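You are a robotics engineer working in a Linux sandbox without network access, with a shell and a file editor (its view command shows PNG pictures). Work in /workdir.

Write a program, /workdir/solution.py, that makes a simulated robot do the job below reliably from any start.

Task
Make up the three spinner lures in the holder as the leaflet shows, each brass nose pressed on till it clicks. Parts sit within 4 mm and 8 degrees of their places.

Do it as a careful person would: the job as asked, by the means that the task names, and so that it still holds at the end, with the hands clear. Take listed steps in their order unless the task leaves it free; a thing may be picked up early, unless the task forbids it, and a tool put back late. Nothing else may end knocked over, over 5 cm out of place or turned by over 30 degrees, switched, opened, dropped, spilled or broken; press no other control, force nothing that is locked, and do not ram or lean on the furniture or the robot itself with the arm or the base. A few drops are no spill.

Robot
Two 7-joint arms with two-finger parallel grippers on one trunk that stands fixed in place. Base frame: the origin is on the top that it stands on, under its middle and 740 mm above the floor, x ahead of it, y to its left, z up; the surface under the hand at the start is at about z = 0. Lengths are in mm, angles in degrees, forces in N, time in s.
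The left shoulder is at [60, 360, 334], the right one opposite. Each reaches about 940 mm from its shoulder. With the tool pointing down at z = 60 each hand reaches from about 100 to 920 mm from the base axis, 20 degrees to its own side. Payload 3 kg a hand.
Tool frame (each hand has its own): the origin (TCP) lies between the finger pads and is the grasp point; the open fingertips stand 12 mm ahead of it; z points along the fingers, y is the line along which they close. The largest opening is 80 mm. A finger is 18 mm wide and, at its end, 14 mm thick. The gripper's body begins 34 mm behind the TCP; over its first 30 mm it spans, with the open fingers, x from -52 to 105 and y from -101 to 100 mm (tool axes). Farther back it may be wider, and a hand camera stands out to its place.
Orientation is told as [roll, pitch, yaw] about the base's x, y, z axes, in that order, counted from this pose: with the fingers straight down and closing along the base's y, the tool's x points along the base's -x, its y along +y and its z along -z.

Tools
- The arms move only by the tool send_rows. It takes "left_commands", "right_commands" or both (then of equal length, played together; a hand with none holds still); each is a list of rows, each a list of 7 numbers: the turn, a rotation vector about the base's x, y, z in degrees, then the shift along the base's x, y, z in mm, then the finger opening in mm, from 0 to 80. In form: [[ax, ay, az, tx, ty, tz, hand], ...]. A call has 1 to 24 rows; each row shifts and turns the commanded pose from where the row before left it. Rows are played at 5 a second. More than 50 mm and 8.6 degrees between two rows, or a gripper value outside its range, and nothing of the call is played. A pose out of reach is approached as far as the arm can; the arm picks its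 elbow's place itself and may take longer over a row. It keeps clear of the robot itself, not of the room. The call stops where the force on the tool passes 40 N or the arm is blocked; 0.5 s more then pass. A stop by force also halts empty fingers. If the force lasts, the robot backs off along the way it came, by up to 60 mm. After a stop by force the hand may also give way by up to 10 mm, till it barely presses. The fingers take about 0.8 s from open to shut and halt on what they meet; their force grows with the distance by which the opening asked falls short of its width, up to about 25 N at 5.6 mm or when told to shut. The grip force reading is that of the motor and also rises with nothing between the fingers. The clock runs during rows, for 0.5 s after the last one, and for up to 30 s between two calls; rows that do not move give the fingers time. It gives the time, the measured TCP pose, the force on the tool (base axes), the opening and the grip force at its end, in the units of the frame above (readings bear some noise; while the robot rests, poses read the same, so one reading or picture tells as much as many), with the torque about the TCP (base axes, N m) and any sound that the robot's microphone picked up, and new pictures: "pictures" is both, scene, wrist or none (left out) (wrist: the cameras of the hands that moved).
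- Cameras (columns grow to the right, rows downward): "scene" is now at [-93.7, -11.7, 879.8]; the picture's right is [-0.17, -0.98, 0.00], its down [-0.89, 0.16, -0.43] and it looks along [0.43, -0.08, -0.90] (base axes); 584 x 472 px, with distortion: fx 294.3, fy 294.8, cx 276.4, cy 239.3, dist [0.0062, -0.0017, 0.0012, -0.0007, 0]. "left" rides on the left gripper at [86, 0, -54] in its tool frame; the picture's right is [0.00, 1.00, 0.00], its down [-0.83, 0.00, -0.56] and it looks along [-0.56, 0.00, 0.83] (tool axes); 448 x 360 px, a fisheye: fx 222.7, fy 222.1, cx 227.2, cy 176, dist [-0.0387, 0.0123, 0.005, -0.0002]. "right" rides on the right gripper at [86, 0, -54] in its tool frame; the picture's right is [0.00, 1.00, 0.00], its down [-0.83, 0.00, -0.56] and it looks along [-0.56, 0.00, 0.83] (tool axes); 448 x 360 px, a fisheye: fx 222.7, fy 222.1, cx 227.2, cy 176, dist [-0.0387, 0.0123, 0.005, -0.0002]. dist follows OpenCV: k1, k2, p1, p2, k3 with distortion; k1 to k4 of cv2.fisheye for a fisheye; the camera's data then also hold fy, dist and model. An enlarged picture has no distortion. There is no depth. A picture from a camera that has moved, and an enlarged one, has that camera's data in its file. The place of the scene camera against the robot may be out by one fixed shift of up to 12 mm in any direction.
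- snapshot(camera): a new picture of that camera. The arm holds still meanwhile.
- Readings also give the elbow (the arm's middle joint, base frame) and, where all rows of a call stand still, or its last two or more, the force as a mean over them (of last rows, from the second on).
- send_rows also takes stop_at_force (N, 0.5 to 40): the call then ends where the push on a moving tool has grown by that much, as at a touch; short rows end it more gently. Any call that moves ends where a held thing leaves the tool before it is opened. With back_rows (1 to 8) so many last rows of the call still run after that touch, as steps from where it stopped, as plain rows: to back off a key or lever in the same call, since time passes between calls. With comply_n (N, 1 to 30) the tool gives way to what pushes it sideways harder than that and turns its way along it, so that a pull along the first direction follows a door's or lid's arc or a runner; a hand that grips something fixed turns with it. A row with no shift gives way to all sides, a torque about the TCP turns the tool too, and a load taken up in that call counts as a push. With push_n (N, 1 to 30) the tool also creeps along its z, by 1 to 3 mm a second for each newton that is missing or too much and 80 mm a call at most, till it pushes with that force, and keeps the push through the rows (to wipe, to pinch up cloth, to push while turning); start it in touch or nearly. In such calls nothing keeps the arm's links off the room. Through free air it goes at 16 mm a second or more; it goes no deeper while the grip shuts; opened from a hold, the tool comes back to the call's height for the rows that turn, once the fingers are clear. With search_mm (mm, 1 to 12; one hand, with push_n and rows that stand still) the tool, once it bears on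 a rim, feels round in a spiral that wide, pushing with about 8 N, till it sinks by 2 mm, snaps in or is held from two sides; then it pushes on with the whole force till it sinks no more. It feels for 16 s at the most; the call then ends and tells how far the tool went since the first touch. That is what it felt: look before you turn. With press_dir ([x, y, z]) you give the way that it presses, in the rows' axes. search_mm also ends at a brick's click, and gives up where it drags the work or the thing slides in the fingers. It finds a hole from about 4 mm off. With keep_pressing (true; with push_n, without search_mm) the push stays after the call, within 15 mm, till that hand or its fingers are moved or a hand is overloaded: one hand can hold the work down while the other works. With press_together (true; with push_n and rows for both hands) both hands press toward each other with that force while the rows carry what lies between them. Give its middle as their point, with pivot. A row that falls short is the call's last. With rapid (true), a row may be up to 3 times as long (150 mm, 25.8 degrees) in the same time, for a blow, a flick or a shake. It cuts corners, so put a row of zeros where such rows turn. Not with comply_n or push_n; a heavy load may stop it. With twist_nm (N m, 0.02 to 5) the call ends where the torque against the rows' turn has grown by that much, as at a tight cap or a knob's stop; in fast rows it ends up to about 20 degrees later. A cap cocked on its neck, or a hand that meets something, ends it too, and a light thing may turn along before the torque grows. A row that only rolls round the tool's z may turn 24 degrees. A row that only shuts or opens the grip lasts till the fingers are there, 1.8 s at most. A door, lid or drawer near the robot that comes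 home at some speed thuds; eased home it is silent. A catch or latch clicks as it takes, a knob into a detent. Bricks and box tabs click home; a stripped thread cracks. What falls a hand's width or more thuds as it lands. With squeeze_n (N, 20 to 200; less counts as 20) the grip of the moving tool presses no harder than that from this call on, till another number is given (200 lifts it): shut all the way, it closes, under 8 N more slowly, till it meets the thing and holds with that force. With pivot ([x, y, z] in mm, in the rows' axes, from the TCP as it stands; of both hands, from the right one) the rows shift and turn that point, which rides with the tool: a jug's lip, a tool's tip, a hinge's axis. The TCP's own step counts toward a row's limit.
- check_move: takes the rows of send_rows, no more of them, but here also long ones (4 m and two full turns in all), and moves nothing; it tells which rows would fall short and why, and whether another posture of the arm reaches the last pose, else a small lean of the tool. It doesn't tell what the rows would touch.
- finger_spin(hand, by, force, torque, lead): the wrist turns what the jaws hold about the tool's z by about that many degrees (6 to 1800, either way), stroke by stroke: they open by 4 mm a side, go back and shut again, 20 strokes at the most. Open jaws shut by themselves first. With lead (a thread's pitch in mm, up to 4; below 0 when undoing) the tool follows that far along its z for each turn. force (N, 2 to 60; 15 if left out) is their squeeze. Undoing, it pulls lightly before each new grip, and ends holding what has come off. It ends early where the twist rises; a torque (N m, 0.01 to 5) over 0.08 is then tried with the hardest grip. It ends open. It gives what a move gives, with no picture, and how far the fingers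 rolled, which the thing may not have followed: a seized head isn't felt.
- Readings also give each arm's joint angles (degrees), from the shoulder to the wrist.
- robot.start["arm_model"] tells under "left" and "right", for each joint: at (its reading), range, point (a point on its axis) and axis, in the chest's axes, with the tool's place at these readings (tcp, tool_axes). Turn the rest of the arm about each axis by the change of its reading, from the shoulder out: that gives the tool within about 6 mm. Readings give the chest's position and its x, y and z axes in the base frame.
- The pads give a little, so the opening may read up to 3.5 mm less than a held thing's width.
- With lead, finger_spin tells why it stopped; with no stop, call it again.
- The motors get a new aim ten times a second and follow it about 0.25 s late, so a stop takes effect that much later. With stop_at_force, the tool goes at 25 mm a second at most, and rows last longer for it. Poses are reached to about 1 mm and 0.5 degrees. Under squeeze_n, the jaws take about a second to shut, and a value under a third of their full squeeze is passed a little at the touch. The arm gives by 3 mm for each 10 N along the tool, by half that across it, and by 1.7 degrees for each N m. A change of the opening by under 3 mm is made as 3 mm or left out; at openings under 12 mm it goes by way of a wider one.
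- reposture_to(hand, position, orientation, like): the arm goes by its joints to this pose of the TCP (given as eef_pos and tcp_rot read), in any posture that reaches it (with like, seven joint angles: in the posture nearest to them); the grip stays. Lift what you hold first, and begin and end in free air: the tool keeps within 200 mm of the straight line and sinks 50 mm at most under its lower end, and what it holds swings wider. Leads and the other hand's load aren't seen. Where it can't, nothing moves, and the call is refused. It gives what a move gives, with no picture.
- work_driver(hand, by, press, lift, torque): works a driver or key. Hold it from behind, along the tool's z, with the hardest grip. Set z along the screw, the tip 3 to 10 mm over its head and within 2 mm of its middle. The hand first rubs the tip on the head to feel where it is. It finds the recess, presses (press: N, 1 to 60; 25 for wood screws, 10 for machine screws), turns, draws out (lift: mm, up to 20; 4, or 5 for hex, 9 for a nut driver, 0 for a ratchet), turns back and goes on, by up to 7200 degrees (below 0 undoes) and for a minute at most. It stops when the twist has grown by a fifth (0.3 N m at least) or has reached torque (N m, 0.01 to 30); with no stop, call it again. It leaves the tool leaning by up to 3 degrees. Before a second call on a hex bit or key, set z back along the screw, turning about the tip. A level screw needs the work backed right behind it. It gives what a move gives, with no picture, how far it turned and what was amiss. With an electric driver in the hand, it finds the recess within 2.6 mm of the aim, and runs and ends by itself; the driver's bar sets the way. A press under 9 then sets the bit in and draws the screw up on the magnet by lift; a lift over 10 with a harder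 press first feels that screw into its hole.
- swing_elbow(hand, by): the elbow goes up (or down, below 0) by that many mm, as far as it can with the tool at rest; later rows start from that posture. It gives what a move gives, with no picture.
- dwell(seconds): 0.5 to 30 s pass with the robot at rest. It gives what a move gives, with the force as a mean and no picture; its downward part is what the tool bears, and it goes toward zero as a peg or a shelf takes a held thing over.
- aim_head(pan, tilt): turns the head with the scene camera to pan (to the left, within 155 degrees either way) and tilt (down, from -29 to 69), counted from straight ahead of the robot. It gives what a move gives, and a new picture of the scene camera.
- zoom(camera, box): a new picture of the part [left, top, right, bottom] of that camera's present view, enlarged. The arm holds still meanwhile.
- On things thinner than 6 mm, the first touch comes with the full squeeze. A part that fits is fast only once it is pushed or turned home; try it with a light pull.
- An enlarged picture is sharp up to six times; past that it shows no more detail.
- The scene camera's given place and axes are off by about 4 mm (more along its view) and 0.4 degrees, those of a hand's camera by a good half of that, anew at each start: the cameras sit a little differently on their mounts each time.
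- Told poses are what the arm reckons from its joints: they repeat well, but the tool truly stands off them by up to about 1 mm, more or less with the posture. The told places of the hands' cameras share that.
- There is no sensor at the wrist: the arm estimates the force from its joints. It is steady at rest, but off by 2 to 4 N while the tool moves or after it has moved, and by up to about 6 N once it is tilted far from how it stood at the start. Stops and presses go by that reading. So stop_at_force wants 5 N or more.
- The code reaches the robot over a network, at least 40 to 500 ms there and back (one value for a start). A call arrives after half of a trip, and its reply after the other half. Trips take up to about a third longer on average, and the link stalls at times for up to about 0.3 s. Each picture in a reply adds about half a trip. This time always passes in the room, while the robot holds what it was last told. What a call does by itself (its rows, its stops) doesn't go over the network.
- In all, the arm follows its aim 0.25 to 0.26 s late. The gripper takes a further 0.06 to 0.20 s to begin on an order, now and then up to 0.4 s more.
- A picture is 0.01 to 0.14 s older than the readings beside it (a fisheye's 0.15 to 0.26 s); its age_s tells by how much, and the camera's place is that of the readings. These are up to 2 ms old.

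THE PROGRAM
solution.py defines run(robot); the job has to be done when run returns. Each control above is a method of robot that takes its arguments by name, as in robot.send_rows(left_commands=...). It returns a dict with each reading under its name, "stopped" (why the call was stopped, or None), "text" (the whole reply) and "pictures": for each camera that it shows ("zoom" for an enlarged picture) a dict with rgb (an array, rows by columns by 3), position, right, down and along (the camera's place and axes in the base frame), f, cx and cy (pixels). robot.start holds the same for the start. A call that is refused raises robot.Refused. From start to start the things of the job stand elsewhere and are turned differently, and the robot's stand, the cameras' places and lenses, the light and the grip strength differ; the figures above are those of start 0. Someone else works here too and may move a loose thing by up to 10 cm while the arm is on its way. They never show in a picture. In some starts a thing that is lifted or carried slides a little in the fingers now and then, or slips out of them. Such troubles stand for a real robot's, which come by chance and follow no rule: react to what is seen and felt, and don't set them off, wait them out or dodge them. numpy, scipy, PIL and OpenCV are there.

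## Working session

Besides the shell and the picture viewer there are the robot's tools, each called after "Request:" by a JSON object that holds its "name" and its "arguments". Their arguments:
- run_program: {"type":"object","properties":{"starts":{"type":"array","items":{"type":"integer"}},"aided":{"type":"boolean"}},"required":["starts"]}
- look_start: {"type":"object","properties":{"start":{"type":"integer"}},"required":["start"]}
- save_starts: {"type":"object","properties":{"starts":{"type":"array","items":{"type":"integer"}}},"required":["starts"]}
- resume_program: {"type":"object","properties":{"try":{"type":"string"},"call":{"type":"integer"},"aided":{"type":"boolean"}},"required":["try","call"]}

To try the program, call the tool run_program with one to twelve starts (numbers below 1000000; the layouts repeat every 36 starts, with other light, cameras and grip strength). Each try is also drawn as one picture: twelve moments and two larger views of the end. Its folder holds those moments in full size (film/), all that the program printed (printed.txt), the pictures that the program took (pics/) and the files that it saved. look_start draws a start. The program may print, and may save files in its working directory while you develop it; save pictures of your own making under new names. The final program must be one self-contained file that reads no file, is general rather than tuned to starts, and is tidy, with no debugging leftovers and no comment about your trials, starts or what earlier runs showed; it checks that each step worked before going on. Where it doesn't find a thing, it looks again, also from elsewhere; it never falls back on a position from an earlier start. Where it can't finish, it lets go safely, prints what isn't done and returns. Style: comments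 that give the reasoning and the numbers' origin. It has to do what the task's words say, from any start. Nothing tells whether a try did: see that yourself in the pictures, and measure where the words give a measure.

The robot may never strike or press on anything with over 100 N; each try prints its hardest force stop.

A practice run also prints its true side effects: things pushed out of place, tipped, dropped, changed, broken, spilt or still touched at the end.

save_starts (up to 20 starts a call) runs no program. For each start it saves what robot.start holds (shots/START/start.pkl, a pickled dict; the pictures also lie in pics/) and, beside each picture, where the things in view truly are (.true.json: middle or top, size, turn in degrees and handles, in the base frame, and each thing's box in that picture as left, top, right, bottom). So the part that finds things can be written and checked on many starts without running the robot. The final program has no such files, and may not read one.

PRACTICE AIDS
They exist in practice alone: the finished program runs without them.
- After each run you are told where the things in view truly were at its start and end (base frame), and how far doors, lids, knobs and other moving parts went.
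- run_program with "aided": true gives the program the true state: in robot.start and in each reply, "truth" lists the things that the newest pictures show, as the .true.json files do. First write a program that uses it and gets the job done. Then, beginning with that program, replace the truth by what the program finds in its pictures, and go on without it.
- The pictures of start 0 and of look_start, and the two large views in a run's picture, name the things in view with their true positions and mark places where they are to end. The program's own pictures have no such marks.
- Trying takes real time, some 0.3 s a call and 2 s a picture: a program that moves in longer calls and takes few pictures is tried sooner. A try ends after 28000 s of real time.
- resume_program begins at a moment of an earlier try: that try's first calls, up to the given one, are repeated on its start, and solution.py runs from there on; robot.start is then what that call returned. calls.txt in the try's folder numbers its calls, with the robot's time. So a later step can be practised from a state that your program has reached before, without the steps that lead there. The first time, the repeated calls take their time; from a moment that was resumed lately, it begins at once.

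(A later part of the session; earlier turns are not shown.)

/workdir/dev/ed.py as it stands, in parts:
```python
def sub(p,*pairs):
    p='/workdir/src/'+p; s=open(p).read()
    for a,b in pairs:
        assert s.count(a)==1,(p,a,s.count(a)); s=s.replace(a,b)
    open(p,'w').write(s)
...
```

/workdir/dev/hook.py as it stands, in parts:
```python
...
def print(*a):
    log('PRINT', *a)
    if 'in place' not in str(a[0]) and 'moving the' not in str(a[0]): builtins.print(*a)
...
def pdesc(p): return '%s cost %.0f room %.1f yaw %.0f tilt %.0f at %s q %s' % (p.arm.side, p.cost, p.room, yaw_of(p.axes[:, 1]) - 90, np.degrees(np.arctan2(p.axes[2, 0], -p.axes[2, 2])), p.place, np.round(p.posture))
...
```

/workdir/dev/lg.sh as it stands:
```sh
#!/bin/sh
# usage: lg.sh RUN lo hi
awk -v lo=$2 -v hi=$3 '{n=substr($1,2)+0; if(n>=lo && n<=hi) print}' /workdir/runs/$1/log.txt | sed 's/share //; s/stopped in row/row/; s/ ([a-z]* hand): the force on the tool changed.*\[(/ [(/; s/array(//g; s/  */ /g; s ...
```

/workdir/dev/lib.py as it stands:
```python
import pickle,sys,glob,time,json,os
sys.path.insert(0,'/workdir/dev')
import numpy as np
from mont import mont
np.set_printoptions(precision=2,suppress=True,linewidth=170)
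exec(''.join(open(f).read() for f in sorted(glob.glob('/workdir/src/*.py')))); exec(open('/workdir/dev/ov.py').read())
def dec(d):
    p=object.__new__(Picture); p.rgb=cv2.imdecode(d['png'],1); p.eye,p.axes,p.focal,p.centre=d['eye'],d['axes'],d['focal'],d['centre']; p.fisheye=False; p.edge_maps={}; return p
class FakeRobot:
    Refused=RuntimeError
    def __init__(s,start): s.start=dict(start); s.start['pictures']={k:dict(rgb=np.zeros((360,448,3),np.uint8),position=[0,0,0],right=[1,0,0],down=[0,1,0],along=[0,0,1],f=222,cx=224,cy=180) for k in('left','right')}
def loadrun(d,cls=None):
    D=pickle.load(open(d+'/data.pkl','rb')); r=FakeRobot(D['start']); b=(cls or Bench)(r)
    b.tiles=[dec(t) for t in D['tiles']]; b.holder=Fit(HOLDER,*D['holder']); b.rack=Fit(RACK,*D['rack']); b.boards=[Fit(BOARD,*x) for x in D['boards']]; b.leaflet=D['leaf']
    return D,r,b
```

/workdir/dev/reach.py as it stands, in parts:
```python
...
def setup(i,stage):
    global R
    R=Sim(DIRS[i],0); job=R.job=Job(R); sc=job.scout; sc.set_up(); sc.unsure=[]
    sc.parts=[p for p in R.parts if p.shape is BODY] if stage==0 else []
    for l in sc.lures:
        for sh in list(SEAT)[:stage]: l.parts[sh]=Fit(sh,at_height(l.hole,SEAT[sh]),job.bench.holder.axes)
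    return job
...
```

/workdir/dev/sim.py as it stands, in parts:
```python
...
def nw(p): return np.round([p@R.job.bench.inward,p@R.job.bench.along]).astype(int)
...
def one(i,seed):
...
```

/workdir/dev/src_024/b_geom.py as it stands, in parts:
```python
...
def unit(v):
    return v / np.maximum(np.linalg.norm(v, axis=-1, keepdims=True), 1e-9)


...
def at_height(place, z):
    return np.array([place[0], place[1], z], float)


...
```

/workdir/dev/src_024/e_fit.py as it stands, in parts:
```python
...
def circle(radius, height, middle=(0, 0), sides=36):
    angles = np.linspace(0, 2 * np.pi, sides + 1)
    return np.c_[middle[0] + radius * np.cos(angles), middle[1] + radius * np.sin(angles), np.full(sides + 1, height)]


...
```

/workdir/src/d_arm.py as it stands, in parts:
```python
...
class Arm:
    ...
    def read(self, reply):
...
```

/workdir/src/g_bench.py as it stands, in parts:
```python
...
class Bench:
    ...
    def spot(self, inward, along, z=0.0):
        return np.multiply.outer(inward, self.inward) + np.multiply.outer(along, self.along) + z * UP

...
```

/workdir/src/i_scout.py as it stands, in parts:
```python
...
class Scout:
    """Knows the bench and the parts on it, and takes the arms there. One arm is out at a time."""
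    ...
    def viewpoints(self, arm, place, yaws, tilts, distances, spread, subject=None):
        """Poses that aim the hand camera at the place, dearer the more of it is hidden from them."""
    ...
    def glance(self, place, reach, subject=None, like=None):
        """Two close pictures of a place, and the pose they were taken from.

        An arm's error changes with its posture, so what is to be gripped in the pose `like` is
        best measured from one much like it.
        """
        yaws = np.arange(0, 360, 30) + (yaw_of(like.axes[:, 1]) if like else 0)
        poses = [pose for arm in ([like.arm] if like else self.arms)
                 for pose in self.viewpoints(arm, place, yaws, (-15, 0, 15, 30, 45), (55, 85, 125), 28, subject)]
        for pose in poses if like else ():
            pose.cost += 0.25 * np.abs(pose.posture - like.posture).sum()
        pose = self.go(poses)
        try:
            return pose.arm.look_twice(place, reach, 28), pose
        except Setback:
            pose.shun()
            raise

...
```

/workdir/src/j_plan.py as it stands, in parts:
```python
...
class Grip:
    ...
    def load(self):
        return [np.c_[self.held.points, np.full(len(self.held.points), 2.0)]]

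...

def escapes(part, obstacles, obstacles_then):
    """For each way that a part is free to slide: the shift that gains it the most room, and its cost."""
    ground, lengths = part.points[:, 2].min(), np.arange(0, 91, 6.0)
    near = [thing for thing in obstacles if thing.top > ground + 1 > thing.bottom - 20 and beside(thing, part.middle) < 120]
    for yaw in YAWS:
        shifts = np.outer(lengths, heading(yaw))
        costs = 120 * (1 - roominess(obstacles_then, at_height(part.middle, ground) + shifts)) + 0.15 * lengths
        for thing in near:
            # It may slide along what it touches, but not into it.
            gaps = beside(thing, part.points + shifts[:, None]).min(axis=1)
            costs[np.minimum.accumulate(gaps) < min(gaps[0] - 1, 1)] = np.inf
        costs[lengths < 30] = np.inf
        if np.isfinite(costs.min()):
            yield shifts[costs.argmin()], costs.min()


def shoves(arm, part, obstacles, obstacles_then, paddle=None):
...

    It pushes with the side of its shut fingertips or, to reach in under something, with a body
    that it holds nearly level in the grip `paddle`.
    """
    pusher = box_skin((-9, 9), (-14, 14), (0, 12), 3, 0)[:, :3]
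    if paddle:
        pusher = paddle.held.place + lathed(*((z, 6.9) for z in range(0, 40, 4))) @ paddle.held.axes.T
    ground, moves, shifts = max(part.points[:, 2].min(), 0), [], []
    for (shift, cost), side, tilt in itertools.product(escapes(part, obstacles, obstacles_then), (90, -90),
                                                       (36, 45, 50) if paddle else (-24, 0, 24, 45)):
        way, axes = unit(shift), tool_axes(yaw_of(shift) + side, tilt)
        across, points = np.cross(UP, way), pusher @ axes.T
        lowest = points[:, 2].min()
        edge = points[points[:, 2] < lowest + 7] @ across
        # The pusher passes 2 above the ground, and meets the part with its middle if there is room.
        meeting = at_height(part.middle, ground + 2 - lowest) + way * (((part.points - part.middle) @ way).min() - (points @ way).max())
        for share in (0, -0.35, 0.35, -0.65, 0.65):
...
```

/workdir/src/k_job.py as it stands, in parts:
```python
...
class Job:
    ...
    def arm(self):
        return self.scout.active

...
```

```bash
cd /workdir; cat > /tmp/p.py <<'E'
import pickle,numpy as np,cv2
W={**pickle.load(open('/workdir/dev/world0.pkl','rb')),**pickle.load(open('/workdir/dev/world1.pkl','rb'))}
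im=np.full((620,1050,3),255,np.uint8); P=lambda n,w:(int(w+150),int(420-n))
for d,w in W.items():
    side=1 if w['big'][0][0][1]<0 else -1
    inw=np.array([1,side])/2**.5; al=np.array([1,-side])/2**.5
    for n,p,a,m,_ in w['parts']:
        c={'body':(0,0,0),'nose':(0,0,255),'propeller':(0,160,0)}.get(n,(255,0,0)); cv2.circle(im,P(p[:2]@inw,p[:2]@al),4,c,-1)
    for k,(p,a) in enumerate(w['big']): cv2.drawMarker(im,P(p[:2]@inw,p[:2]@al),[(0,0,0),(200,0,200),(0,140,255),(0,140,255)][k],cv2.MARKER_CROSS,14)
cv2.circle(im,P(0,0),48,(0,0,0),1); cv2.circle(im,P(0,0),140,(160,160,160),1); cv2.circle(im,P(-212,297),95,(0,0,0),1); cv2.circle(im,P(297,-212),95,(0,0,0),1)
cv2.imwrite('/workdir/v/m.png',im)
E
rm -f v/m.png; python /tmp/p.py; (V=1 MAST=1 OMP_NUM_THREADS=1 timeout 400 python dev/sim.py 3:4 > /tmp/s0.txt 2>&1 &); V=1 MAST=1 OMP_NUM_THREADS=1 timeout 150 python dev/sim.py 2:3 > /tmp/s1.txt 2>&1; head -30 /tmp/s1.txt; head -40 /tmp/s0.txt
```

```text
[268] PRINT moving the pink big bead to where there is more room
[277] pick big bead tilt 0 [-22 321] open 28 right cost 21 room 15.0 yaw -45 tilt 36 nw [-22 321] q [ 72.  36.  -0. 113.  71.  34.  55.]
[284]   to right cost 36 room 13.9 yaw -30 tilt 36 nw [150 195] q [ 57.  17.  -0. 142.  61.  42.  32.]
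[301] pick body tilt 0 [200 394] open 14 right cost 7 room 15.0 yaw -120 tilt 0 nw [200 394] q [  54.   29.    0.  113.   -0.   38. -186.]
[308]   to right cost 7 room 15.0 yaw -120 tilt 0 nw [ 90 339] q [  66.   26.    0.  119.   -0.   35. -174.]
[323] PRINT yellow lure: yellow body in place
[328] pick body tilt 0 [227 350] open 14 right cost 7 room 15.0 yaw -135 tilt 0 nw [227 350] q [  52.   23.    0.  124.   -0.   33. -173.]
[335]   to right cost 7 room 15.0 yaw -120 tilt 0 nw [ 90 399] q [  64.   34.    0.  106.   -0.   40. -176.]
[350] PRINT green lure: green body in place
[355] pick body tilt 0 [173 439] open 14 right cost 7 room 15.0 yaw -120 tilt -0 nw [173 439] q [  56.   36.    0.  101.   -0.   43. -184.]
[362]   to right cost 7 room 15.0 yaw -120 tilt -0 nw [ 90 459] q [  62.   43.    0.   90.   -0.   47. -178.]
[377] PRINT blue lure: blue body in place
[386] pick big bead tilt 0 [155 588] open 28 left cost 16 room 15.0 yaw -75 tilt 24 nw [155 588] q [ 11.  21.  -0. 134. -33.  41. -35.]
[394]   to left cost 18 room 15.0 yaw -72 tilt 24 nw [ 90 339] q [ 42.  -5.   0. 159. -16.  48. -17.]
[409] PRINT yellow lure: red big bead in place
[420] pick big bead tilt 0 [178 556] open 28 right cost 15 room 10.2 yaw -135 tilt 12 nw [178 556] q [  54.   55.    0.   76.   -3.   37. -169.]
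[429]   to right cost 19 room 9.5 yaw -136 tilt 12 nw [ 90 399] q [  64.   29.   -0.  115.   -9.   25. -153.]
[444] PRINT green lure: orange big bead in place
[450] pick big bead tilt 0 [150 195] open 28 right cost 11 room 14.5 yaw -120 tilt -12 nw [150 195] q [  65.   17.    0.  141.    2.   34. -177.]
[459]   to right cost 15 room 15.0 yaw -110 tilt -12 nw [ 90 459] q [  62.   48.    0.   74.   -2.   69. -187.]
[474] PRINT blue lure: pink big bead in place
[480] pick propeller tilt 0 [ 13 505] open 23 right cost 34 room 15.0 yaw -93 tilt 0 nw [ 13 505] q [  62.   63.    7.   61.   -8.   56. -197.]
[488]   to right cost 8 room 15.0 yaw -135 tilt 0 nw [ 90 339] q [  66.   24.   -0.  119.   -0.   37. -159.]
[503] PRINT yellow lure: gold propeller in place
[510] pick propeller tilt 0 [264  99] open 23 right cost 29 room 15.0 yaw -218 tilt -12 nw [264  99] q [  56.    7.   -0.  165.   57.   14. -142.]
[520]   to right cost 8 room 15.0 yaw -135 tilt -12 nw [ 90 399] q [  63.   37.    0.   94.    4.   60. -164.]
[535] PRINT green lure: silver propeller in place
[542] pick propeller tilt 0 [ 47 262] open 23 right cost 18 room 5.8 yaw 31 tilt 0 nw [ 47 262] q [ 72.  27.   0. 129.  -1.  24.  43.]
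[550]   to right cost 8 room 15.0 yaw -135 tilt -0 nw [ 90 459] q [  62.   41.    0.   90.   -0.   49. -163.]
[565] PRINT blue lure: gold propeller in place
[150] PRINT moving the brass nose to where there is more room
[159] pick nose tilt 90 [ 82 297] open 17 left cost 40 room 5.6 yaw -10 tilt 0 nw [ 79 292] q [ 68.  28.   0. 126.  -0.  25.  59.]
[166]   to left cost 159 room 13.9 yaw 45 tilt 0 nw [129 180] q [ 80.  14. -10. 150.   9.  16. 106.]
[175] PRINT moving the gold propeller to where there is more room
[182] pick propeller tilt 0 [-15 403] open 23 left cost 15 room 15.0 yaw 0 tilt 24 nw [-15 403] q [67. 52.  0. 81. 25. 60. 52.]
[191]   to left cost 28 room 15.0 yaw -45 tilt 24 nw [315 135] q [ 42.  14.  -0. 148.  -2.  42.  -1.]
[200] PRINT sweeping the gold propeller out into the open
[207] pick body tilt 0 [208 464] open 14 left cost 20 room 15.0 yaw -195 tilt -24 nw [208 464] q [  49.   52.    0.   70.   13.   79. -151.]
[213] shove propeller [83 36] by [ 64 -64] stroke [ 67 -67] left cost 9 room 15.0 yaw 0 tilt 36 nw [103  90] q [ 67.  10.  -0. 151.  48.  47.  25.]
[217]   to left cost 9 room 15.0 yaw 0 tilt 36 nw [103  90] q [ 67.  10.  -0. 151.  48.  47.  25.]
[228]   to left cost 8 room 15.0 yaw -165 tilt -24 nw [ 90 459] q [  57.   48.   -0.   81.   26.   62. -122.]
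[257] pick body tilt 0 [210 360] open 14 left cost 7 room 15.0 yaw -210 tilt -0 nw [210 360] q [  54.   24.   -0.  121.    0.   35. -156.]
[264]   to left cost 7 room 15.0 yaw -225 tilt -0 nw [ 90 339] q [  66.   26.   -0.  119.    0.   35. -159.]
[279] PRINT yellow lure: yellow body in place
[286] pick body tilt 0 [209 412] open 14 left cost 7 room 15.0 yaw 15 tilt 0 nw [209 412] q [ 53.  31.   0. 109.  -0.  40.  68.]
[295]   to left cost 7 room 15.0 yaw -225 tilt -0 nw [ 90 399] q [  64.   34.    0.  105.   -0.   40. -161.]
[310] PRINT green lure: green body in place
[310] PRINT blue lure: blue body in place
[318] pick big bead tilt 0 [304 305] open 28 left cost 46 room 6.6 yaw 30 tilt -24 nw [304 305] q [ 75.  28. -27. 134. -34.  21. 113.]
[327]   to left cost 18 room 10.7 yaw -124 tilt -24 nw [ 90 339] q [  64.   23.   -0.  124.   46.   29. -101.]
[342] PRINT yellow lure: red big bead in place
[348] pick big bead tilt 0 [236 154] open 28 left cost 15 room 12.5 yaw -105 tilt 12 nw [236 154] q [ 54.  12.   1. 154. -24.  24. -28.]
[357]   to left cost 18 room 9.4 yaw -46 tilt 12 nw [ 90 399] q [63. 37.  0. 94.  4. 60. 15.]
[372] PRINT green lure: orange big bead in place
[378] pick big bead tilt 0 [273 387] open 28 left cost 20 room 15.0 yaw 45 tilt -12 nw [273 387] q [ 59.  35. -10. 114. -12.  33. 105.]
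[387]   to left cost 14 room 15.0 yaw -209 tilt -12 nw [ 90 459] q [  61.   47.   -0.   77.    7.   66. -152.]
[402] PRINT blue lure: pink big bead in place
[402] PRINT no arm finds a way there
[403] PRINT no arm finds a way there
[403] PRINT no arm finds a way there
[403] PRINT no arm finds a way there
[403] PRINT no arm finds a way there
[403] PRINT no arm finds a way there
[403] PRINT no arm finds a way there
[403] PRINT no arm finds a way there
[403] PRINT no arm finds a way there
[403] PRINT no arm finds a way there
[403] PRINT no arm finds a way there
[403] PRINT no arm finds a way there
[403] PRINT no arm finds a way there
```

View /workdir/v/m.png

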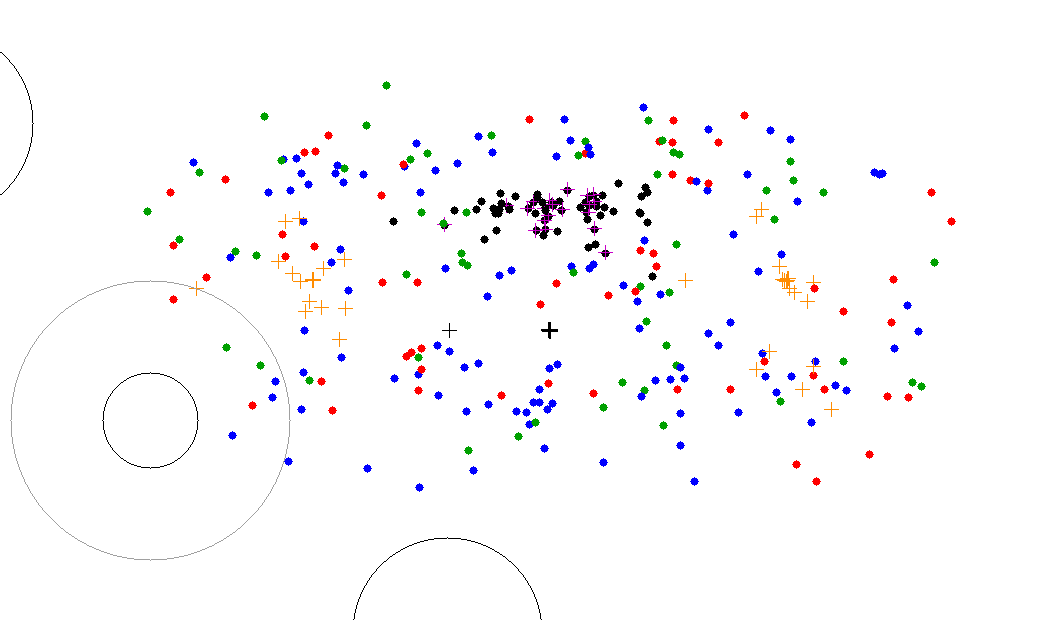

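```bash
cd /workdir; cat > /tmp/d.py <<'E'
exec(open('/workdir/dev/reach.py').read().split("if __name__")[0])
for i in (3,):
    job=setup(i,2); sc=job.scout; b=job.bench
    for n in range(-60,340,40):
        row=[]
        for w in range(-60,200,40):
            X=b.spot(n,w,6)
            if np.hypot(n,w)<55: row.append('   --   '); continue
            c=[min(p.cost for p in sc.viewpoints(a,X,np.arange(0,360,30),(-15,0,15,30,45),(55,85,125),28)) for a in sc.arms]
            row.append('%4.0f%4.0f'%tuple(c))
        builtins.print(n,' |'.join(row))
E
OMP_NUM_THREADS=1 python /tmp/d.py
```

```text
Traceback (most recent call last):
  File "/tmp/d.py", line 1, in <module>
    exec(open('/workdir/dev/reach.py').read().split("if __name__")[0])
    ~~~~^^^^^^^^^^^^^^^^^^^^^^^^^^^^^^^^^^^^^^^^^^^^^^^^^^^^^^^^^^^^^^
  File "<string>", line 2
    exec(open('/workdir/dev/sim.py').read().split("
                                                  ^
SyntaxError: unterminated string literal (detected at line 2)
```

```bash
cd /workdir; sed -i '1s/.*/exec(open("\/workdir\/dev\/reach.py").read().rsplit("if __name__",1)[0])/' /tmp/d.py; OMP_NUM_THREADS=1 python /tmp/d.py
```

```text
-60  inf inf | inf inf | inf inf | inf inf |  66  78 |  78  76 |  76  78
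-20  inf inf |   --    |   --    |  64  80 |  61  67 |  47  56 |  58  66
20  inf inf |   --    |   --    |  59  74 |  43  50 |  40  50 |  39  57
60  inf inf |  78 inf |  72 115 |  46  55 |  43  54 |  39  54 |  39  51
100   76 inf |  65 inf |  48  76 |  44  55 | 161 163 | 159 163 | 159 168
140   73 inf |  54 inf |  46 148 |  43  90 | 161 174 | 159 176 | 158 174
180   73 inf |  54 inf |  45  51 |  43  42 | 162 168 | 158 164 | 158 165
220   52 inf |  45 inf |  44  77 |  41  68 |  40  80 |  38  70 |  38  58
260   50 inf |  43 inf |  43 inf |  41 inf |  40 inf |  38  85 |  39  69
300   51 inf |  43 inf |  43 inf |  41 inf |  41 inf |  38 inf |  39  84
```

```bash
cd /workdir; cat > /tmp/d.py <<'E'
exec(open("/workdir/dev/reach.py").read().rsplit("if __name__",1)[0])
_g=Scout.go
def g(s,poses,load=()):
    try: return _g(s,poses,load)
    except Setback:
        ps=sorted([p for p in poses if np.isfinite(p.cost)],key=lambda p:p.cost)
        builtins.print(len(poses),len(ps),[pdesc(p) for p in ps[:6]],s.active.side,s.active.place,s.active.posture,[(p.shape.name,nw(p.middle),p.middle) for p in s.parts]); traceback.print_stack(); os._exit(0)
Scout.go=g
one(3,4)
E
MAST=1 OMP_NUM_THREADS=1 python -u /tmp/d.py 2>&1 | cut -c1-1500
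```

```text
180 0 [] left [ 378.2  -278.49  123.11] [  61.9    49.54    0.08   72.66    6.93   68.06 -150.24] [('nose', array([215,  62]), array([196.07, 107.84,   6.35])), ('small bead', array([ 66, 192]), array([182.81, -89.15,   5.5 ])), ('small bead', array([287, 468]), array([ 534.09, -127.98,    5.5 ])), ('small bead', array([119, 540]), array([ 466.52, -297.67,    5.5 ])), ('propeller', array([163, 563]), array([ 513.41, -282.44,    5.  ])), ('nose', array([143, 643]), array([ 555.54, -354.02,    6.35])), ('nose', array([135, 180]), array([222.74, -31.82,  18.35])), ('propeller', array([315, 135]), array([318.2 , 127.28,   5.  ])), ('propeller', array([147, -28]), array([ 84.37, 123.53,   5.  ]))]
  File "/tmp/d.py", line 9, in <module>
    one(3,4)
  File "<string>", line 119, in one
  File "<string>", line 2171, in do
  File "<string>", line 2145, in attempt
  File "<string>", line 2130, in advance
  File "<string>", line 1335, in remeasure
  File "<string>", line 1318, in inspect
  File "<string>", line 1236, in glance
  File "/tmp/d.py", line 7, in g
    builtins.print(len(poses),len(ps),[pdesc(p) for p in ps[:6]],s.active.side,s.active.place,s.active.posture,[(p.shape.name,nw(p.middle),p.middle) for p in s.parts]); traceback.print_stack(); os._exit(0)
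```

```bash
cd /workdir; cat > /tmp/e4.py <<'E'
exec(open('/workdir/dev/ed.py').read())
sub('i_scout.py',("""        poses = [pose for arm in ([like.arm] if like else self.arms)
                 for pose in self.viewpoints(arm, place, yaws, (-15, 0, 15, 30, 45), (55, 85, 125), 28, subject)]
        for pose in poses if like else ():
            pose.cost += 0.25 * np.abs(pose.posture - like.posture).sum()
""","""        poses = [pose for arm in self.arms
                 for pose in self.viewpoints(arm, place, yaws, (-30, -15, 0, 15, 30, 45), (55, 85, 125, 175), 28, subject)]
        for pose in poses if like else ():
            pose.cost += 0.25 * np.abs(pose.posture - like.posture).sum() if pose.arm is like.arm else 120
"""))
sub('j_plan.py',("def escapes(part, obstacles, obstacles_then):\n    \"\"\"For each way that a part is free to slide: the shift that gains it the most room, and its cost.\"\"\"",
"def escapes(part, obstacles, obstacles_then, toward):\n    \"\"\"For each way that a part is free to slide: the shift that gains it the most room, and its cost.\"\"\""),
("part.middle, ground) + shifts)) + 0.15 * lengths\n","part.middle, ground) + shifts))\n        costs += 0.3 * lengths - 0.3 * shifts @ unit(at_height(toward - part.middle, 0))\n"),
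("escapes(part, obstacles, obstacles_then), (90, -90),","escapes(part, obstacles, obstacles_then, arm.hub), (90, -90),"))
E
python /tmp/e4.py; ./mk.sh dev/hook.py
```

```text
(no output)
```

Request:
{"name": "run_program", "arguments": {"starts": [235,233,216,234], "aided": true}}

```text
start 235: the program ran to its end; ended at 1856 s after 933 calls; force stops 0; side effects: none; picture: runs/025_start235/film.png
truly, at the start (base frame, mm): yellow lure body middle [504.0, -189.0, 49.0], turned -46.0 degrees; big red bead middle [270.0, -259.0, 7.0], turned 171.0 degrees; gold propeller middle [369.0, -76.0, 5.0], turned 78.0 degrees; small black bead middle [431.0, -32.0, 6.0], turned -44.0 degrees; green lure body middle [432.0, -114.0, 49.0], turned -46.0 degrees; big orange bead middle [223.0, -195.0, 7.0], turned 20.0 degrees; silver propeller middle [622.0, -284.0, 5.0], turned -11.0 degrees; small white bead middle [465.0, -403.0, 18.0], turned -176.0 degrees; blue lure body middle [468.0, -151.0, 49.0], turned -46.0 degrees; big pink bead middle [576.0, -475.0, 7.0], turned -122.0 degrees; gold propeller middle [295.0, 134.0, 5.0], turned 72.0 degrees; brass nose middle [584.0, -172.0, 7.0], turned -81.0 degrees; brass nose middle [321.0, -256.0, 7.0], turned 88.0 degrees; brass nose middle [453.0, -231.0, 7.0], turned -154.0 degrees; leaflet middle [655.0, -28.0, 133.0], turned -49.0 degrees; bead board middle [486.0, -391.0, 9.0], turned -33.0 degrees
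truly, at the end (base frame, mm): yellow lure body middle [304.0, -176.0, 51.0], turned 0.0 degrees; gold propeller middle [304.0, -176.0, 65.0], turned -30.0 degrees; small black bead middle [304.0, -177.0, 76.0], turned -176.0 degrees; green lure body middle [346.0, -219.0, 51.0], turned 178.0 degrees; big orange bead middle [346.0, -219.0, 53.0], turned -66.0 degrees; silver propeller middle [345.0, -219.0, 65.0], turned 136.0 degrees; small white bead middle [345.0, -219.0, 76.0], turned -52.0 degrees; blue lure body middle [389.0, -262.0, 51.0], turned -135.0 degrees; big pink bead middle [389.0, -262.0, 53.0], turned -77.0 degrees; gold propeller middle [388.0, -262.0, 65.0], turned -45.0 degrees; brass nose middle [464.0, -131.0, 24.0], turned -96.0 degrees; brass nose middle [346.0, -219.0, 96.0], turned -49.0 degrees
the part has slipped from the fingers
sweeping the yellow small bead out into the open
the small bead is no longer where it was
sweeping the yellow small bead out into the open
the small bead is no longer where it was
sweeping the yellow small bead out into the open
the small bead is no longer where it was
the yellow small bead is out of the hands' reach
no room to take the yellow small bead
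no room to take the yellow small bead
the part has slipped from the fingers
The yellow lure is done.
The green lure is done.
The blue lure is not done: no room to take the yellow small bead.

start 233: the program ran to its end; ended at 1819 s after 975 calls; force stops 0; side effects: none; picture: runs/025_start233/film.png
truly, at the start (base frame, mm): yellow lure body middle [451.0, -168.0, 49.0], turned -34.0 degrees; big red bead middle [288.0, -273.0, 7.0], turned -9.0 degrees; gold propeller middle [180.0, 58.0, 17.0], turned 61.0 degrees; small black bead middle [259.0, -164.0, 6.0], turned 57.0 degrees; green lure body middle [365.0, -109.0, 49.0], turned -34.0 degrees; big orange bead middle [326.0, -151.0, 7.0], turned 67.0 degrees; silver propeller middle [329.0, -312.0, 5.0], turned 98.0 degrees; small white bead middle [457.0, -335.0, 18.0], turned -16.0 degrees; blue lure body middle [408.0, -138.0, 49.0], turned -34.0 degrees; big pink bead middle [613.0, -305.0, 7.0], turned 31.0 degrees; gold propeller middle [116.0, -39.0, 5.0], turned -100.0 degrees; small yellow bead middle [258.0, -299.0, 6.0], turned -103.0 degrees; brass nose middle [474.0, -251.0, 7.0], turned -90.0 degrees; brass nose middle [219.0, -148.0, 7.0], turned -124.0 degrees; brass nose middle [446.0, -393.0, 7.0], turned -15.0 degrees; leaflet middle [600.0, -53.0, 133.0], turned -43.0 degrees
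truly, at the end (base frame, mm): yellow lure body middle [304.0, -176.0, 51.0], turned 87.0 degrees; big red bead middle [303.0, -176.0, 53.0], turned 99.0 degrees; gold propeller middle [388.0, -262.0, 65.0], turned 135.0 degrees; small black bead middle [305.0, -177.0, 76.0], turned 178.0 degrees; green lure body middle [346.0, -219.0, 51.0], turned 90.0 degrees; big orange bead middle [345.0, -220.0, 53.0], turned 42.0 degrees; silver propeller middle [345.0, -220.0, 65.0], turned 138.0 degrees; small white bead middle [345.0, -219.0, 76.0], turned 30.0 degrees; blue lure body middle [388.0, -262.0, 51.0], turned -154.0 degrees; big pink bead middle [388.0, -262.0, 53.0], turned 0.0 degrees; small yellow bead middle [389.0, -262.0, 76.0], turned -162.0 degrees; brass nose middle [304.0, -176.0, 96.0], turned -44.0 degrees; brass nose middle [346.0, -219.0, 96.0], turned 118.0 degrees; brass nose middle [388.0, -262.0, 96.0], turned -49.0 degrees
the small bead is no longer where it was
the wire is not to be seen
The yellow lure is done.
The green lure is done.
The blue lure is done.

start 216: the program ran to its end; ended at 1501 s after 909 calls; force stops 0; side effects: none; picture: runs/025_start216/film.png
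truly, at the start (base frame, mm): yellow lure body middle [454.0, -154.0, 49.0], turned -44.0 degrees; big red bead middle [602.0, -190.0, 7.0], turned 43.0 degrees; gold propeller middle [315.0, 41.0, 5.0], turned 32.0 degrees; small black bead middle [359.0, -1.0, 6.0], turned 41.0 degrees; green lure body middle [380.0, -81.0, 49.0], turned -44.0 degrees; silver propeller middle [441.0, -252.0, 5.0], turned -116.0 degrees; small white bead middle [477.0, -222.0, 6.0], turned 151.0 degrees; blue lure body middle [417.0, -118.0, 49.0], turned -44.0 degrees; big pink bead middle [202.0, -143.0, 7.0], turned -101.0 degrees; gold propeller middle [361.0, -307.0, 5.0], turned 105.0 degrees; brass nose middle [569.0, -155.0, 7.0], turned 32.0 degrees; brass nose middle [147.0, -130.0, 7.0], turned -33.0 degrees; brass nose middle [695.0, -427.0, 7.0], turned 179.0 degrees; leaflet middle [640.0, -13.0, 133.0], turned -45.0 degrees; bead board middle [548.0, -350.0, 9.0], turned -45.0 degrees; lure body rack middle [417.0, -118.0, 9.0], turned -44.0 degrees
truly, at the end (base frame, mm): yellow lure body middle [304.0, -178.0, 51.0], turned -60.0 degrees; big red bead middle [304.0, -178.0, 53.0], turned -17.0 degrees; gold propeller middle [388.0, -261.0, 65.0], turned 113.0 degrees; small black bead middle [304.0, -178.0, 76.0], turned -51.0 degrees; green lure body middle [346.0, -219.0, 51.0], turned -60.0 degrees; big orange bead middle [346.0, -219.0, 53.0], turned 94.0 degrees; silver propeller middle [347.0, -219.0, 65.0], turned -45.0 degrees; small white bead middle [346.0, -219.0, 76.0], turned 74.0 degrees; blue lure body middle [389.0, -262.0, 51.0], turned -164.0 degrees; big pink bead middle [389.0, -262.0, 53.0], turned -175.0 degrees; gold propeller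 middle [304.0, -178.0, 65.0], turned 135.0 degrees; small yellow bead middle [388.0, -262.0, 76.0], turned 138.0 degrees; brass nose middle [304.0, -178.0, 96.0], turned 139.0 degrees; brass nose middle [346.0, -219.0, 96.0], turned 138.0 degrees; brass nose middle [389.0, -262.0, 96.0], turned 139.0 degrees
the part has slipped from the fingers
The yellow lure is done.
The green lure is done.
The blue lure is done.

start 234: the program ran to its end; ended at 1559 s after 871 calls; force stops 0; side effects: none; picture: runs/025_start234/film.png
truly, at the start (base frame, mm): yellow lure body middle [417.0, 102.0, 49.0], turned -142.0 degrees; big red bead middle [365.0, 332.0, 7.0], turned -137.0 degrees; gold propeller middle [582.0, 300.0, 17.0], turned -144.0 degrees; small black bead middle [400.0, 38.0, 6.0], turned 93.0 degrees; green lure body middle [499.0, 166.0, 49.0], turned -142.0 degrees; big orange bead middle [297.0, 274.0, 7.0], turned 22.0 degrees; silver propeller middle [421.0, 283.0, 5.0], turned 163.0 degrees; small white bead middle [316.0, 103.0, 6.0], turned -91.0 degrees; blue lure body middle [458.0, 134.0, 49.0], turned -142.0 degrees; big pink bead middle [385.0, -6.0, 7.0], turned 82.0 degrees; gold propeller middle [457.0, 433.0, 5.0], turned -20.0 degrees; small yellow bead middle [257.0, 152.0, 6.0], turned -142.0 degrees; brass nose middle [97.0, 61.0, 7.0], turned -11.0 degrees; brass nose middle [605.0, 457.0, 7.0], turned 5.0 degrees; brass nose middle [179.0, -133.0, 7.0], turned 73.0 degrees; leaflet middle [591.0, -28.0, 133.0], turned -134.0 degrees
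truly, at the end (base frame, mm): yellow lure body middle [389.0, 262.0, 51.0], turned -34.0 degrees; big red bead middle [389.0, 262.0, 53.0], turned 135.0 degrees; gold propeller middle [388.0, 263.0, 65.0], turned -134.0 degrees; small black bead middle [390.0, 263.0, 76.0], turned 19.0 degrees; green lure body middle [346.0, 220.0, 51.0], turned 117.0 degrees; big orange bead middle [346.0, 220.0, 53.0], turned 69.0 degrees; silver propeller middle [347.0, 220.0, 65.0], turned 46.0 degrees; small white bead middle [346.0, 220.0, 76.0], turned 161.0 degrees; blue lure body middle [304.0, 177.0, 51.0], turned -130.0 degrees; big pink bead middle [304.0, 177.0, 53.0], turned 130.0 degrees; gold propeller middle [303.0, 177.0, 65.0], turned -134.0 degrees; small yellow bead middle [303.0, 177.0, 76.0], turned 13.0 degrees; brass nose middle [389.0, 262.0, 96.0], turned -131.0 degrees; brass nose middle [304.0, 177.0, 96.0], turned 50.0 degrees; brass nose middle [346.0, 220.0, 96.0], turned 51.0 degrees
The yellow lure is done.
The green lure is done.
The blue lure is done.
```

```bash
cd /workdir; dev/lg.sh 025_start235 150 480 220 | grep -v 'up share' | head -90
```

```text
[153 293s] inspect right nw [105 516.] None 6s
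[158 304s] inspect right nw [12 536.] None 6s
[163 316s] inspect right nw [60 526.] None 6s
[163 316s] head [0.27 3.29 0.19 -0.17 0.12 0.11] 12 rack [468.03 -151.42 -0 ] boards [[202.11, -40.2 , -0 ]), [485.36, -390.87, -0 ])]
[163 316s] SWEEP 0
[163 316s] SURVEY
[174 332s] HIDING ['small bead']
[174 332s] SWEEP 6
[183 356s] inspect left nw [38 47.] yellow small bead 0.84 at [58.07 -7.47 0 ] tilt 0 yaw 1 | ('small yellow bead', [-0.93, 0.53, -0.5 ]), 0) 4s
[183 356s] shift? big bead [222.81 -194.33 7 ] later 7 Grip 3s
[183 356s] shift? propeller [368.24 -75.44 5 ] later 7 Grip 3s
[183 356s] shift? big bead [270.14 -259.15 7 ] later 30 Grip 4s
[183 356s] shift? nose [317.87 -255.25 6.34] later 247 Grip 2s
[183 356s] shift? nose [317.87 -255.25 6.34] 195 Grip 2s
[183 356s] PRINT moving the brass nose to where there is more room
[189 384s] inspect left nw [44 405.] brass nose 0.77 at [307.15 -254.38 6.34] tilt 90 yaw -96 | ('brass nose', [-0.49, 0.33, -0.66]), 88) 2s
[189 384s] shift? nose [317.5 -255.38 6.34] 192 Grip 1s
[189 384s] pick nose 16.7 left cost 92 room 3 yaw -6 tilt 0 at [311.63 -254.81 19.8 ] q [68 42 0 100 -0 39 62.]
[195 399s] gap 11.8 held [4.36 0.04 13.37]
[197 403s] stopped: stopped (left hand): the held thing left the tool; the commanded pose is now the measured [('left', [342.3, -133.9, 80.5], [0.5, 1.1, -0.2])]
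[197 403s] travel: the part has slipped from the fingers [60 27 0 123 0 30 35.] [54 17 -1 146 1 17 6.]
[197 403s] PRINT the part has slipped from the fingers
[198 405s] SWEEP 1
[205 414s] inspect left nw [180 330.] brass nose 0.78 at [352.45 -103.72 6.35] tilt 90 yaw 64 | ('brass nose', [-0.46, 0.45, 0.35]), 90) 6s
[205 414s] shift? nose [456 -229.58 6.34] later 111 Grip 3s
[205 414s] shift? nose [456 -229.58 6.34] 176 Grip 3s
[205 414s] shift? nose [361.82 -108.23 6.35] later 141 Grip 4s
[205 414s] shift? nose [361.82 -108.23 6.35] 186 Grip 3s
[205 414s] shift? small bead [58.07 -7.47 5.5 ] inf NoneType 2s
[205 414s] PRINT sweeping the yellow small bead out into the open
[212 454s] up 0.83
[212 454s] inspect left nw [226 385.] green body 0.83 at [431.64 -113.29 4 ] tilt 0 yaw 0 | ('green lure body', [-0.36, 0.71, 0 ]), 0) 2s
[212 454s] pick body 14.1 left cost 17 room 13.6 yaw -105 tilt -24 at [431.64 -113.29 72 ] q [51 25 -0 122 49 26 -97.]
[220 471s] gap 1.6 held [26.85 -0.03 62.26]
[220 471s] shove yellow small bead 0.84 at [58.07 -7.47 0 ] tilt 0 yaw 1 | ('big orange bead', [-164.93, 187.53, -1.5 ]), 0) by [-0 -90 0.] stroke [-0 -140 0.] paddle left cost 14 room 15 yaw -0 tilt 36 at [112.67 55.8 4
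[232 500s] shoved to [58.07 -97.47 5.5 ]
[239 512s] entry [-0.02 -0.24 0 ] left [61 48 5 77 -2 78 -174.] tilt -24
[241 514s] in hand green body 0.77 at [346.39 -218.68 35.69] tilt 0.2 yaw -135 | ('green lure body', [0.22, 0.36, -0.31]), 0) moved [-0.02 0.01 -0.09] gap 1.6 fitted
[246 526s] let go at [346.8 -220 74 ] F [0.2 -0.2 0.6] gap 1.6 tilt -24 part [346.59 -219.38 6.29] tilt 0
[252 533s] upright green body 0.81 at [346.84 -220.31 7.19] tilt 0.1 yaw -135 | ('green lure body', [-0.08, -0.31, 1.19]), 0)
[259 543s] inspect left nw [-28 110.] None 1s
[259 543s] PRINT the small bead is no longer where it was
[260 546s] SWEEP 1
[268 559s] inspect left nw [0 66.] yellow small bead 0.96 at [47.77 -47.58 0 ] tilt 0 yaw -0 | ('small yellow bead', [0.77, 0.42, -0.5 ]), 0) 5s
[268 559s] shift? small bead [47.77 -47.58 5.5 ] inf NoneType 2s
[268 559s] PRINT sweeping the yellow small bead out into the open
[274 582s] up 0.82
[274 582s] inspect left nw [224 438.] blue body 0.82 at [467.84 -151.1 4 ] tilt 0 yaw 0 | ('blue lure body', [-0.16, -0.1 , 0 ]), 0) 2s
[274 582s] pick body 14.1 left cost 17 room 15 yaw -90 tilt -24 at [467.84 -151.1 72 ] q [52 31 -1 114 45 21 -78.]
[282 599s] gap 1.9 held [27.78 -0 60.97]
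[282 599s] shove yellow small bead 0.96 at [47.77 -47.58 0 ] tilt 0 yaw -0 | ('big orange bead', [-175.23, 147.42, -1.5 ]), 0) by [45 77.94 0 ] stroke [47.5 82.27 0 ] paddle left cost 8 room 15 yaw -30 tilt 36 at [83.63 
[293 624s] shoved to [92.77 30.37 5.5 ]
[300 634s] entry [-0.05 -0.47 0 ] left [55 56 4 66 17 73 -130.] tilt -24
[302 636s] in hand blue body 0.78 at [388 -261.28 38.39] tilt 0.2 yaw -90 | ('blue lure body', [0.08, 0.61, 2.39]), 0) moved [-0.95 -0 -1.98] gap 1.9 fitted
[305 645s] let go at [388.2 -262.2 73.2] F [-0.2 1.2 5.4] gap 1.9 tilt -24 part [388.68 -261.98 8.39] tilt 0
[311 653s] upright blue body 0.89 at [388.73 -261.73 6.08] tilt 0.2 yaw -90 | ('blue lure body', [-0.15, 0.24, 0.08]), 0)
[319 665s] inspect left nw [87 44.] None 1s
[319 665s] PRINT the small bead is no longer where it was
[320 668s] SWEEP 1
[327 677s] inspect left nw [41 72.] yellow small bead 0.94 at [79.42 -20.48 0 ] tilt 0 yaw 0 | ('small yellow bead', [-0.58, 0.52, -0.5 ]), 0) 5s
[327 677s] shift? small bead [79.42 -20.48 5.5 ] inf NoneType 2s
[327 677s] PRINT sweeping the yellow small bead out into the open
[337 708s] up 0.84
[337 708s] inspect right nw [223 490.] yellow body 0.84 at [503.84 -188.76 4 ] tilt 0 yaw -0 | ('yellow lure body', [-0.16, 0.24, 0 ]), 0) 2s
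[337 708s] pick body 14.1 right cost 14 room 14.8 yaw -180 tilt -24 at [503.84 -188.76 72 ] q [19 20 0 125 9 58 -167.]
[343 722s] gap 1.9 held [27.54 -0.03 61.96]
[343 722s] shove yellow small bead 0.94 at [79.42 -20.48 0 ] tilt 0 yaw 0 | ('big orange bead', [-143.58, 174.52, -1.5 ]), 0) by [45 77.94 0 ] stroke [57.5 99.59 0 ] paddle right cost 25 room 15 yaw -30 tilt 36 at [101.3
[355 751s] shoved to [124.42 57.46 5.5 ]
[364 767s] entry [-0.12 -0.57 0 ] right [44 1 -9 156 -6 47 -185.] tilt -24
[366 770s] in hand yellow body 0.86 at [300.74 -179.76 35.85] tilt 3.8 yaw 45 | ('yellow lure body', [-1.36, -0.49, -0.25]), 0) moved [-2.44 -0.01 1.65] gap 1.9 fitted
[370 777s] stopped: row 8 [('right', [304.4, -177.4, 91.4], [1.4, -0.1, -0.6])]
[375 783s] entry [-0.05 -0.59 0 ] right [44 -0 -9 156 -6 48 -185.] tilt -24
[377 785s] in hand yellow body 0.87 at [300.92 -179.71 35.06] tilt 3.8 yaw 45 | ('yellow lure body', [-1.06, -1.51, -1.04]), 0) moved [0.03 0.03 -0.02] gap 1.9 fitted
[381 793s] stopped: row 7 [('right', [304.3, -177.2, 91.6], [1.3, -0.3, 3.4])]
[386 798s] entry [-0.11 -0.85 0 ] right [43 -0 -8 157 -6 48 -186.] tilt -24
[388 800s] in hand yellow body 0.86 at [300.44 -179.18 35.15] tilt 3.7 yaw 45 | ('yellow lure body', [-0.55, -1.13, -0.94]), 0) moved [0.03 -0.01 -0.02] gap 1.9 fitted
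[393 812s] let go at [302.1 -178.4 74.1] F [-0.1 -3.8 0.8] gap 1.9 tilt -21 part [301.98 -178.58 5.72] tilt 0
[399 819s] upright yellow body 0.90 at [304.13 -176.26 6.21] tilt 0.1 yaw 45 | ('yellow lure body', [0.09, -0.32, 0.21]), 0)
[409 839s] inspect left nw [129 47.] None 1s
[409 839s] PRINT the small bead is no longer where it was
[410 842s] SWEEP 1
[418 852s] inspect left nw [81 72.] yellow small bead 0.91 at [107.31 5.3 0 ] tilt 0 yaw -0 | ('small yellow bead', [-0.69, 0.3 , -0.5 ]), 0) 5s
[418 852s] shift? small bead [107.31 5.3 5.5 ] inf NoneType 2s
[418 852s] PRINT the yellow small bead is out of the hands' reach
[419 862s] PRINT yellow lure: yellow body in place
[419 862s] PRINT green lure: green body in place
[419 862s] PRINT blue lure: blue body in place
[419 862s] choose True (27.6, 'left cost 29 room 7.7 yaw 30 tilt 0 at [270.14 -259.15 13.5 ] q [73 41 -2 102 2 37 100.]') 1s
[426 876s] inspect left nw [8 374.] red big bead 0.95 at [270.7 -258.87 0 ] tilt 0 yaw 1 | ('big red bead', [0.7 , 0.13, 0 ]), 0) 2s
[426 876s] choose True (27.6, 'left cost 29 room 7.1 yaw 30 tilt -0 at [270.7 -258.87 13.5 ] q [73 41 -2 102 2 37 100.]') 1s
```

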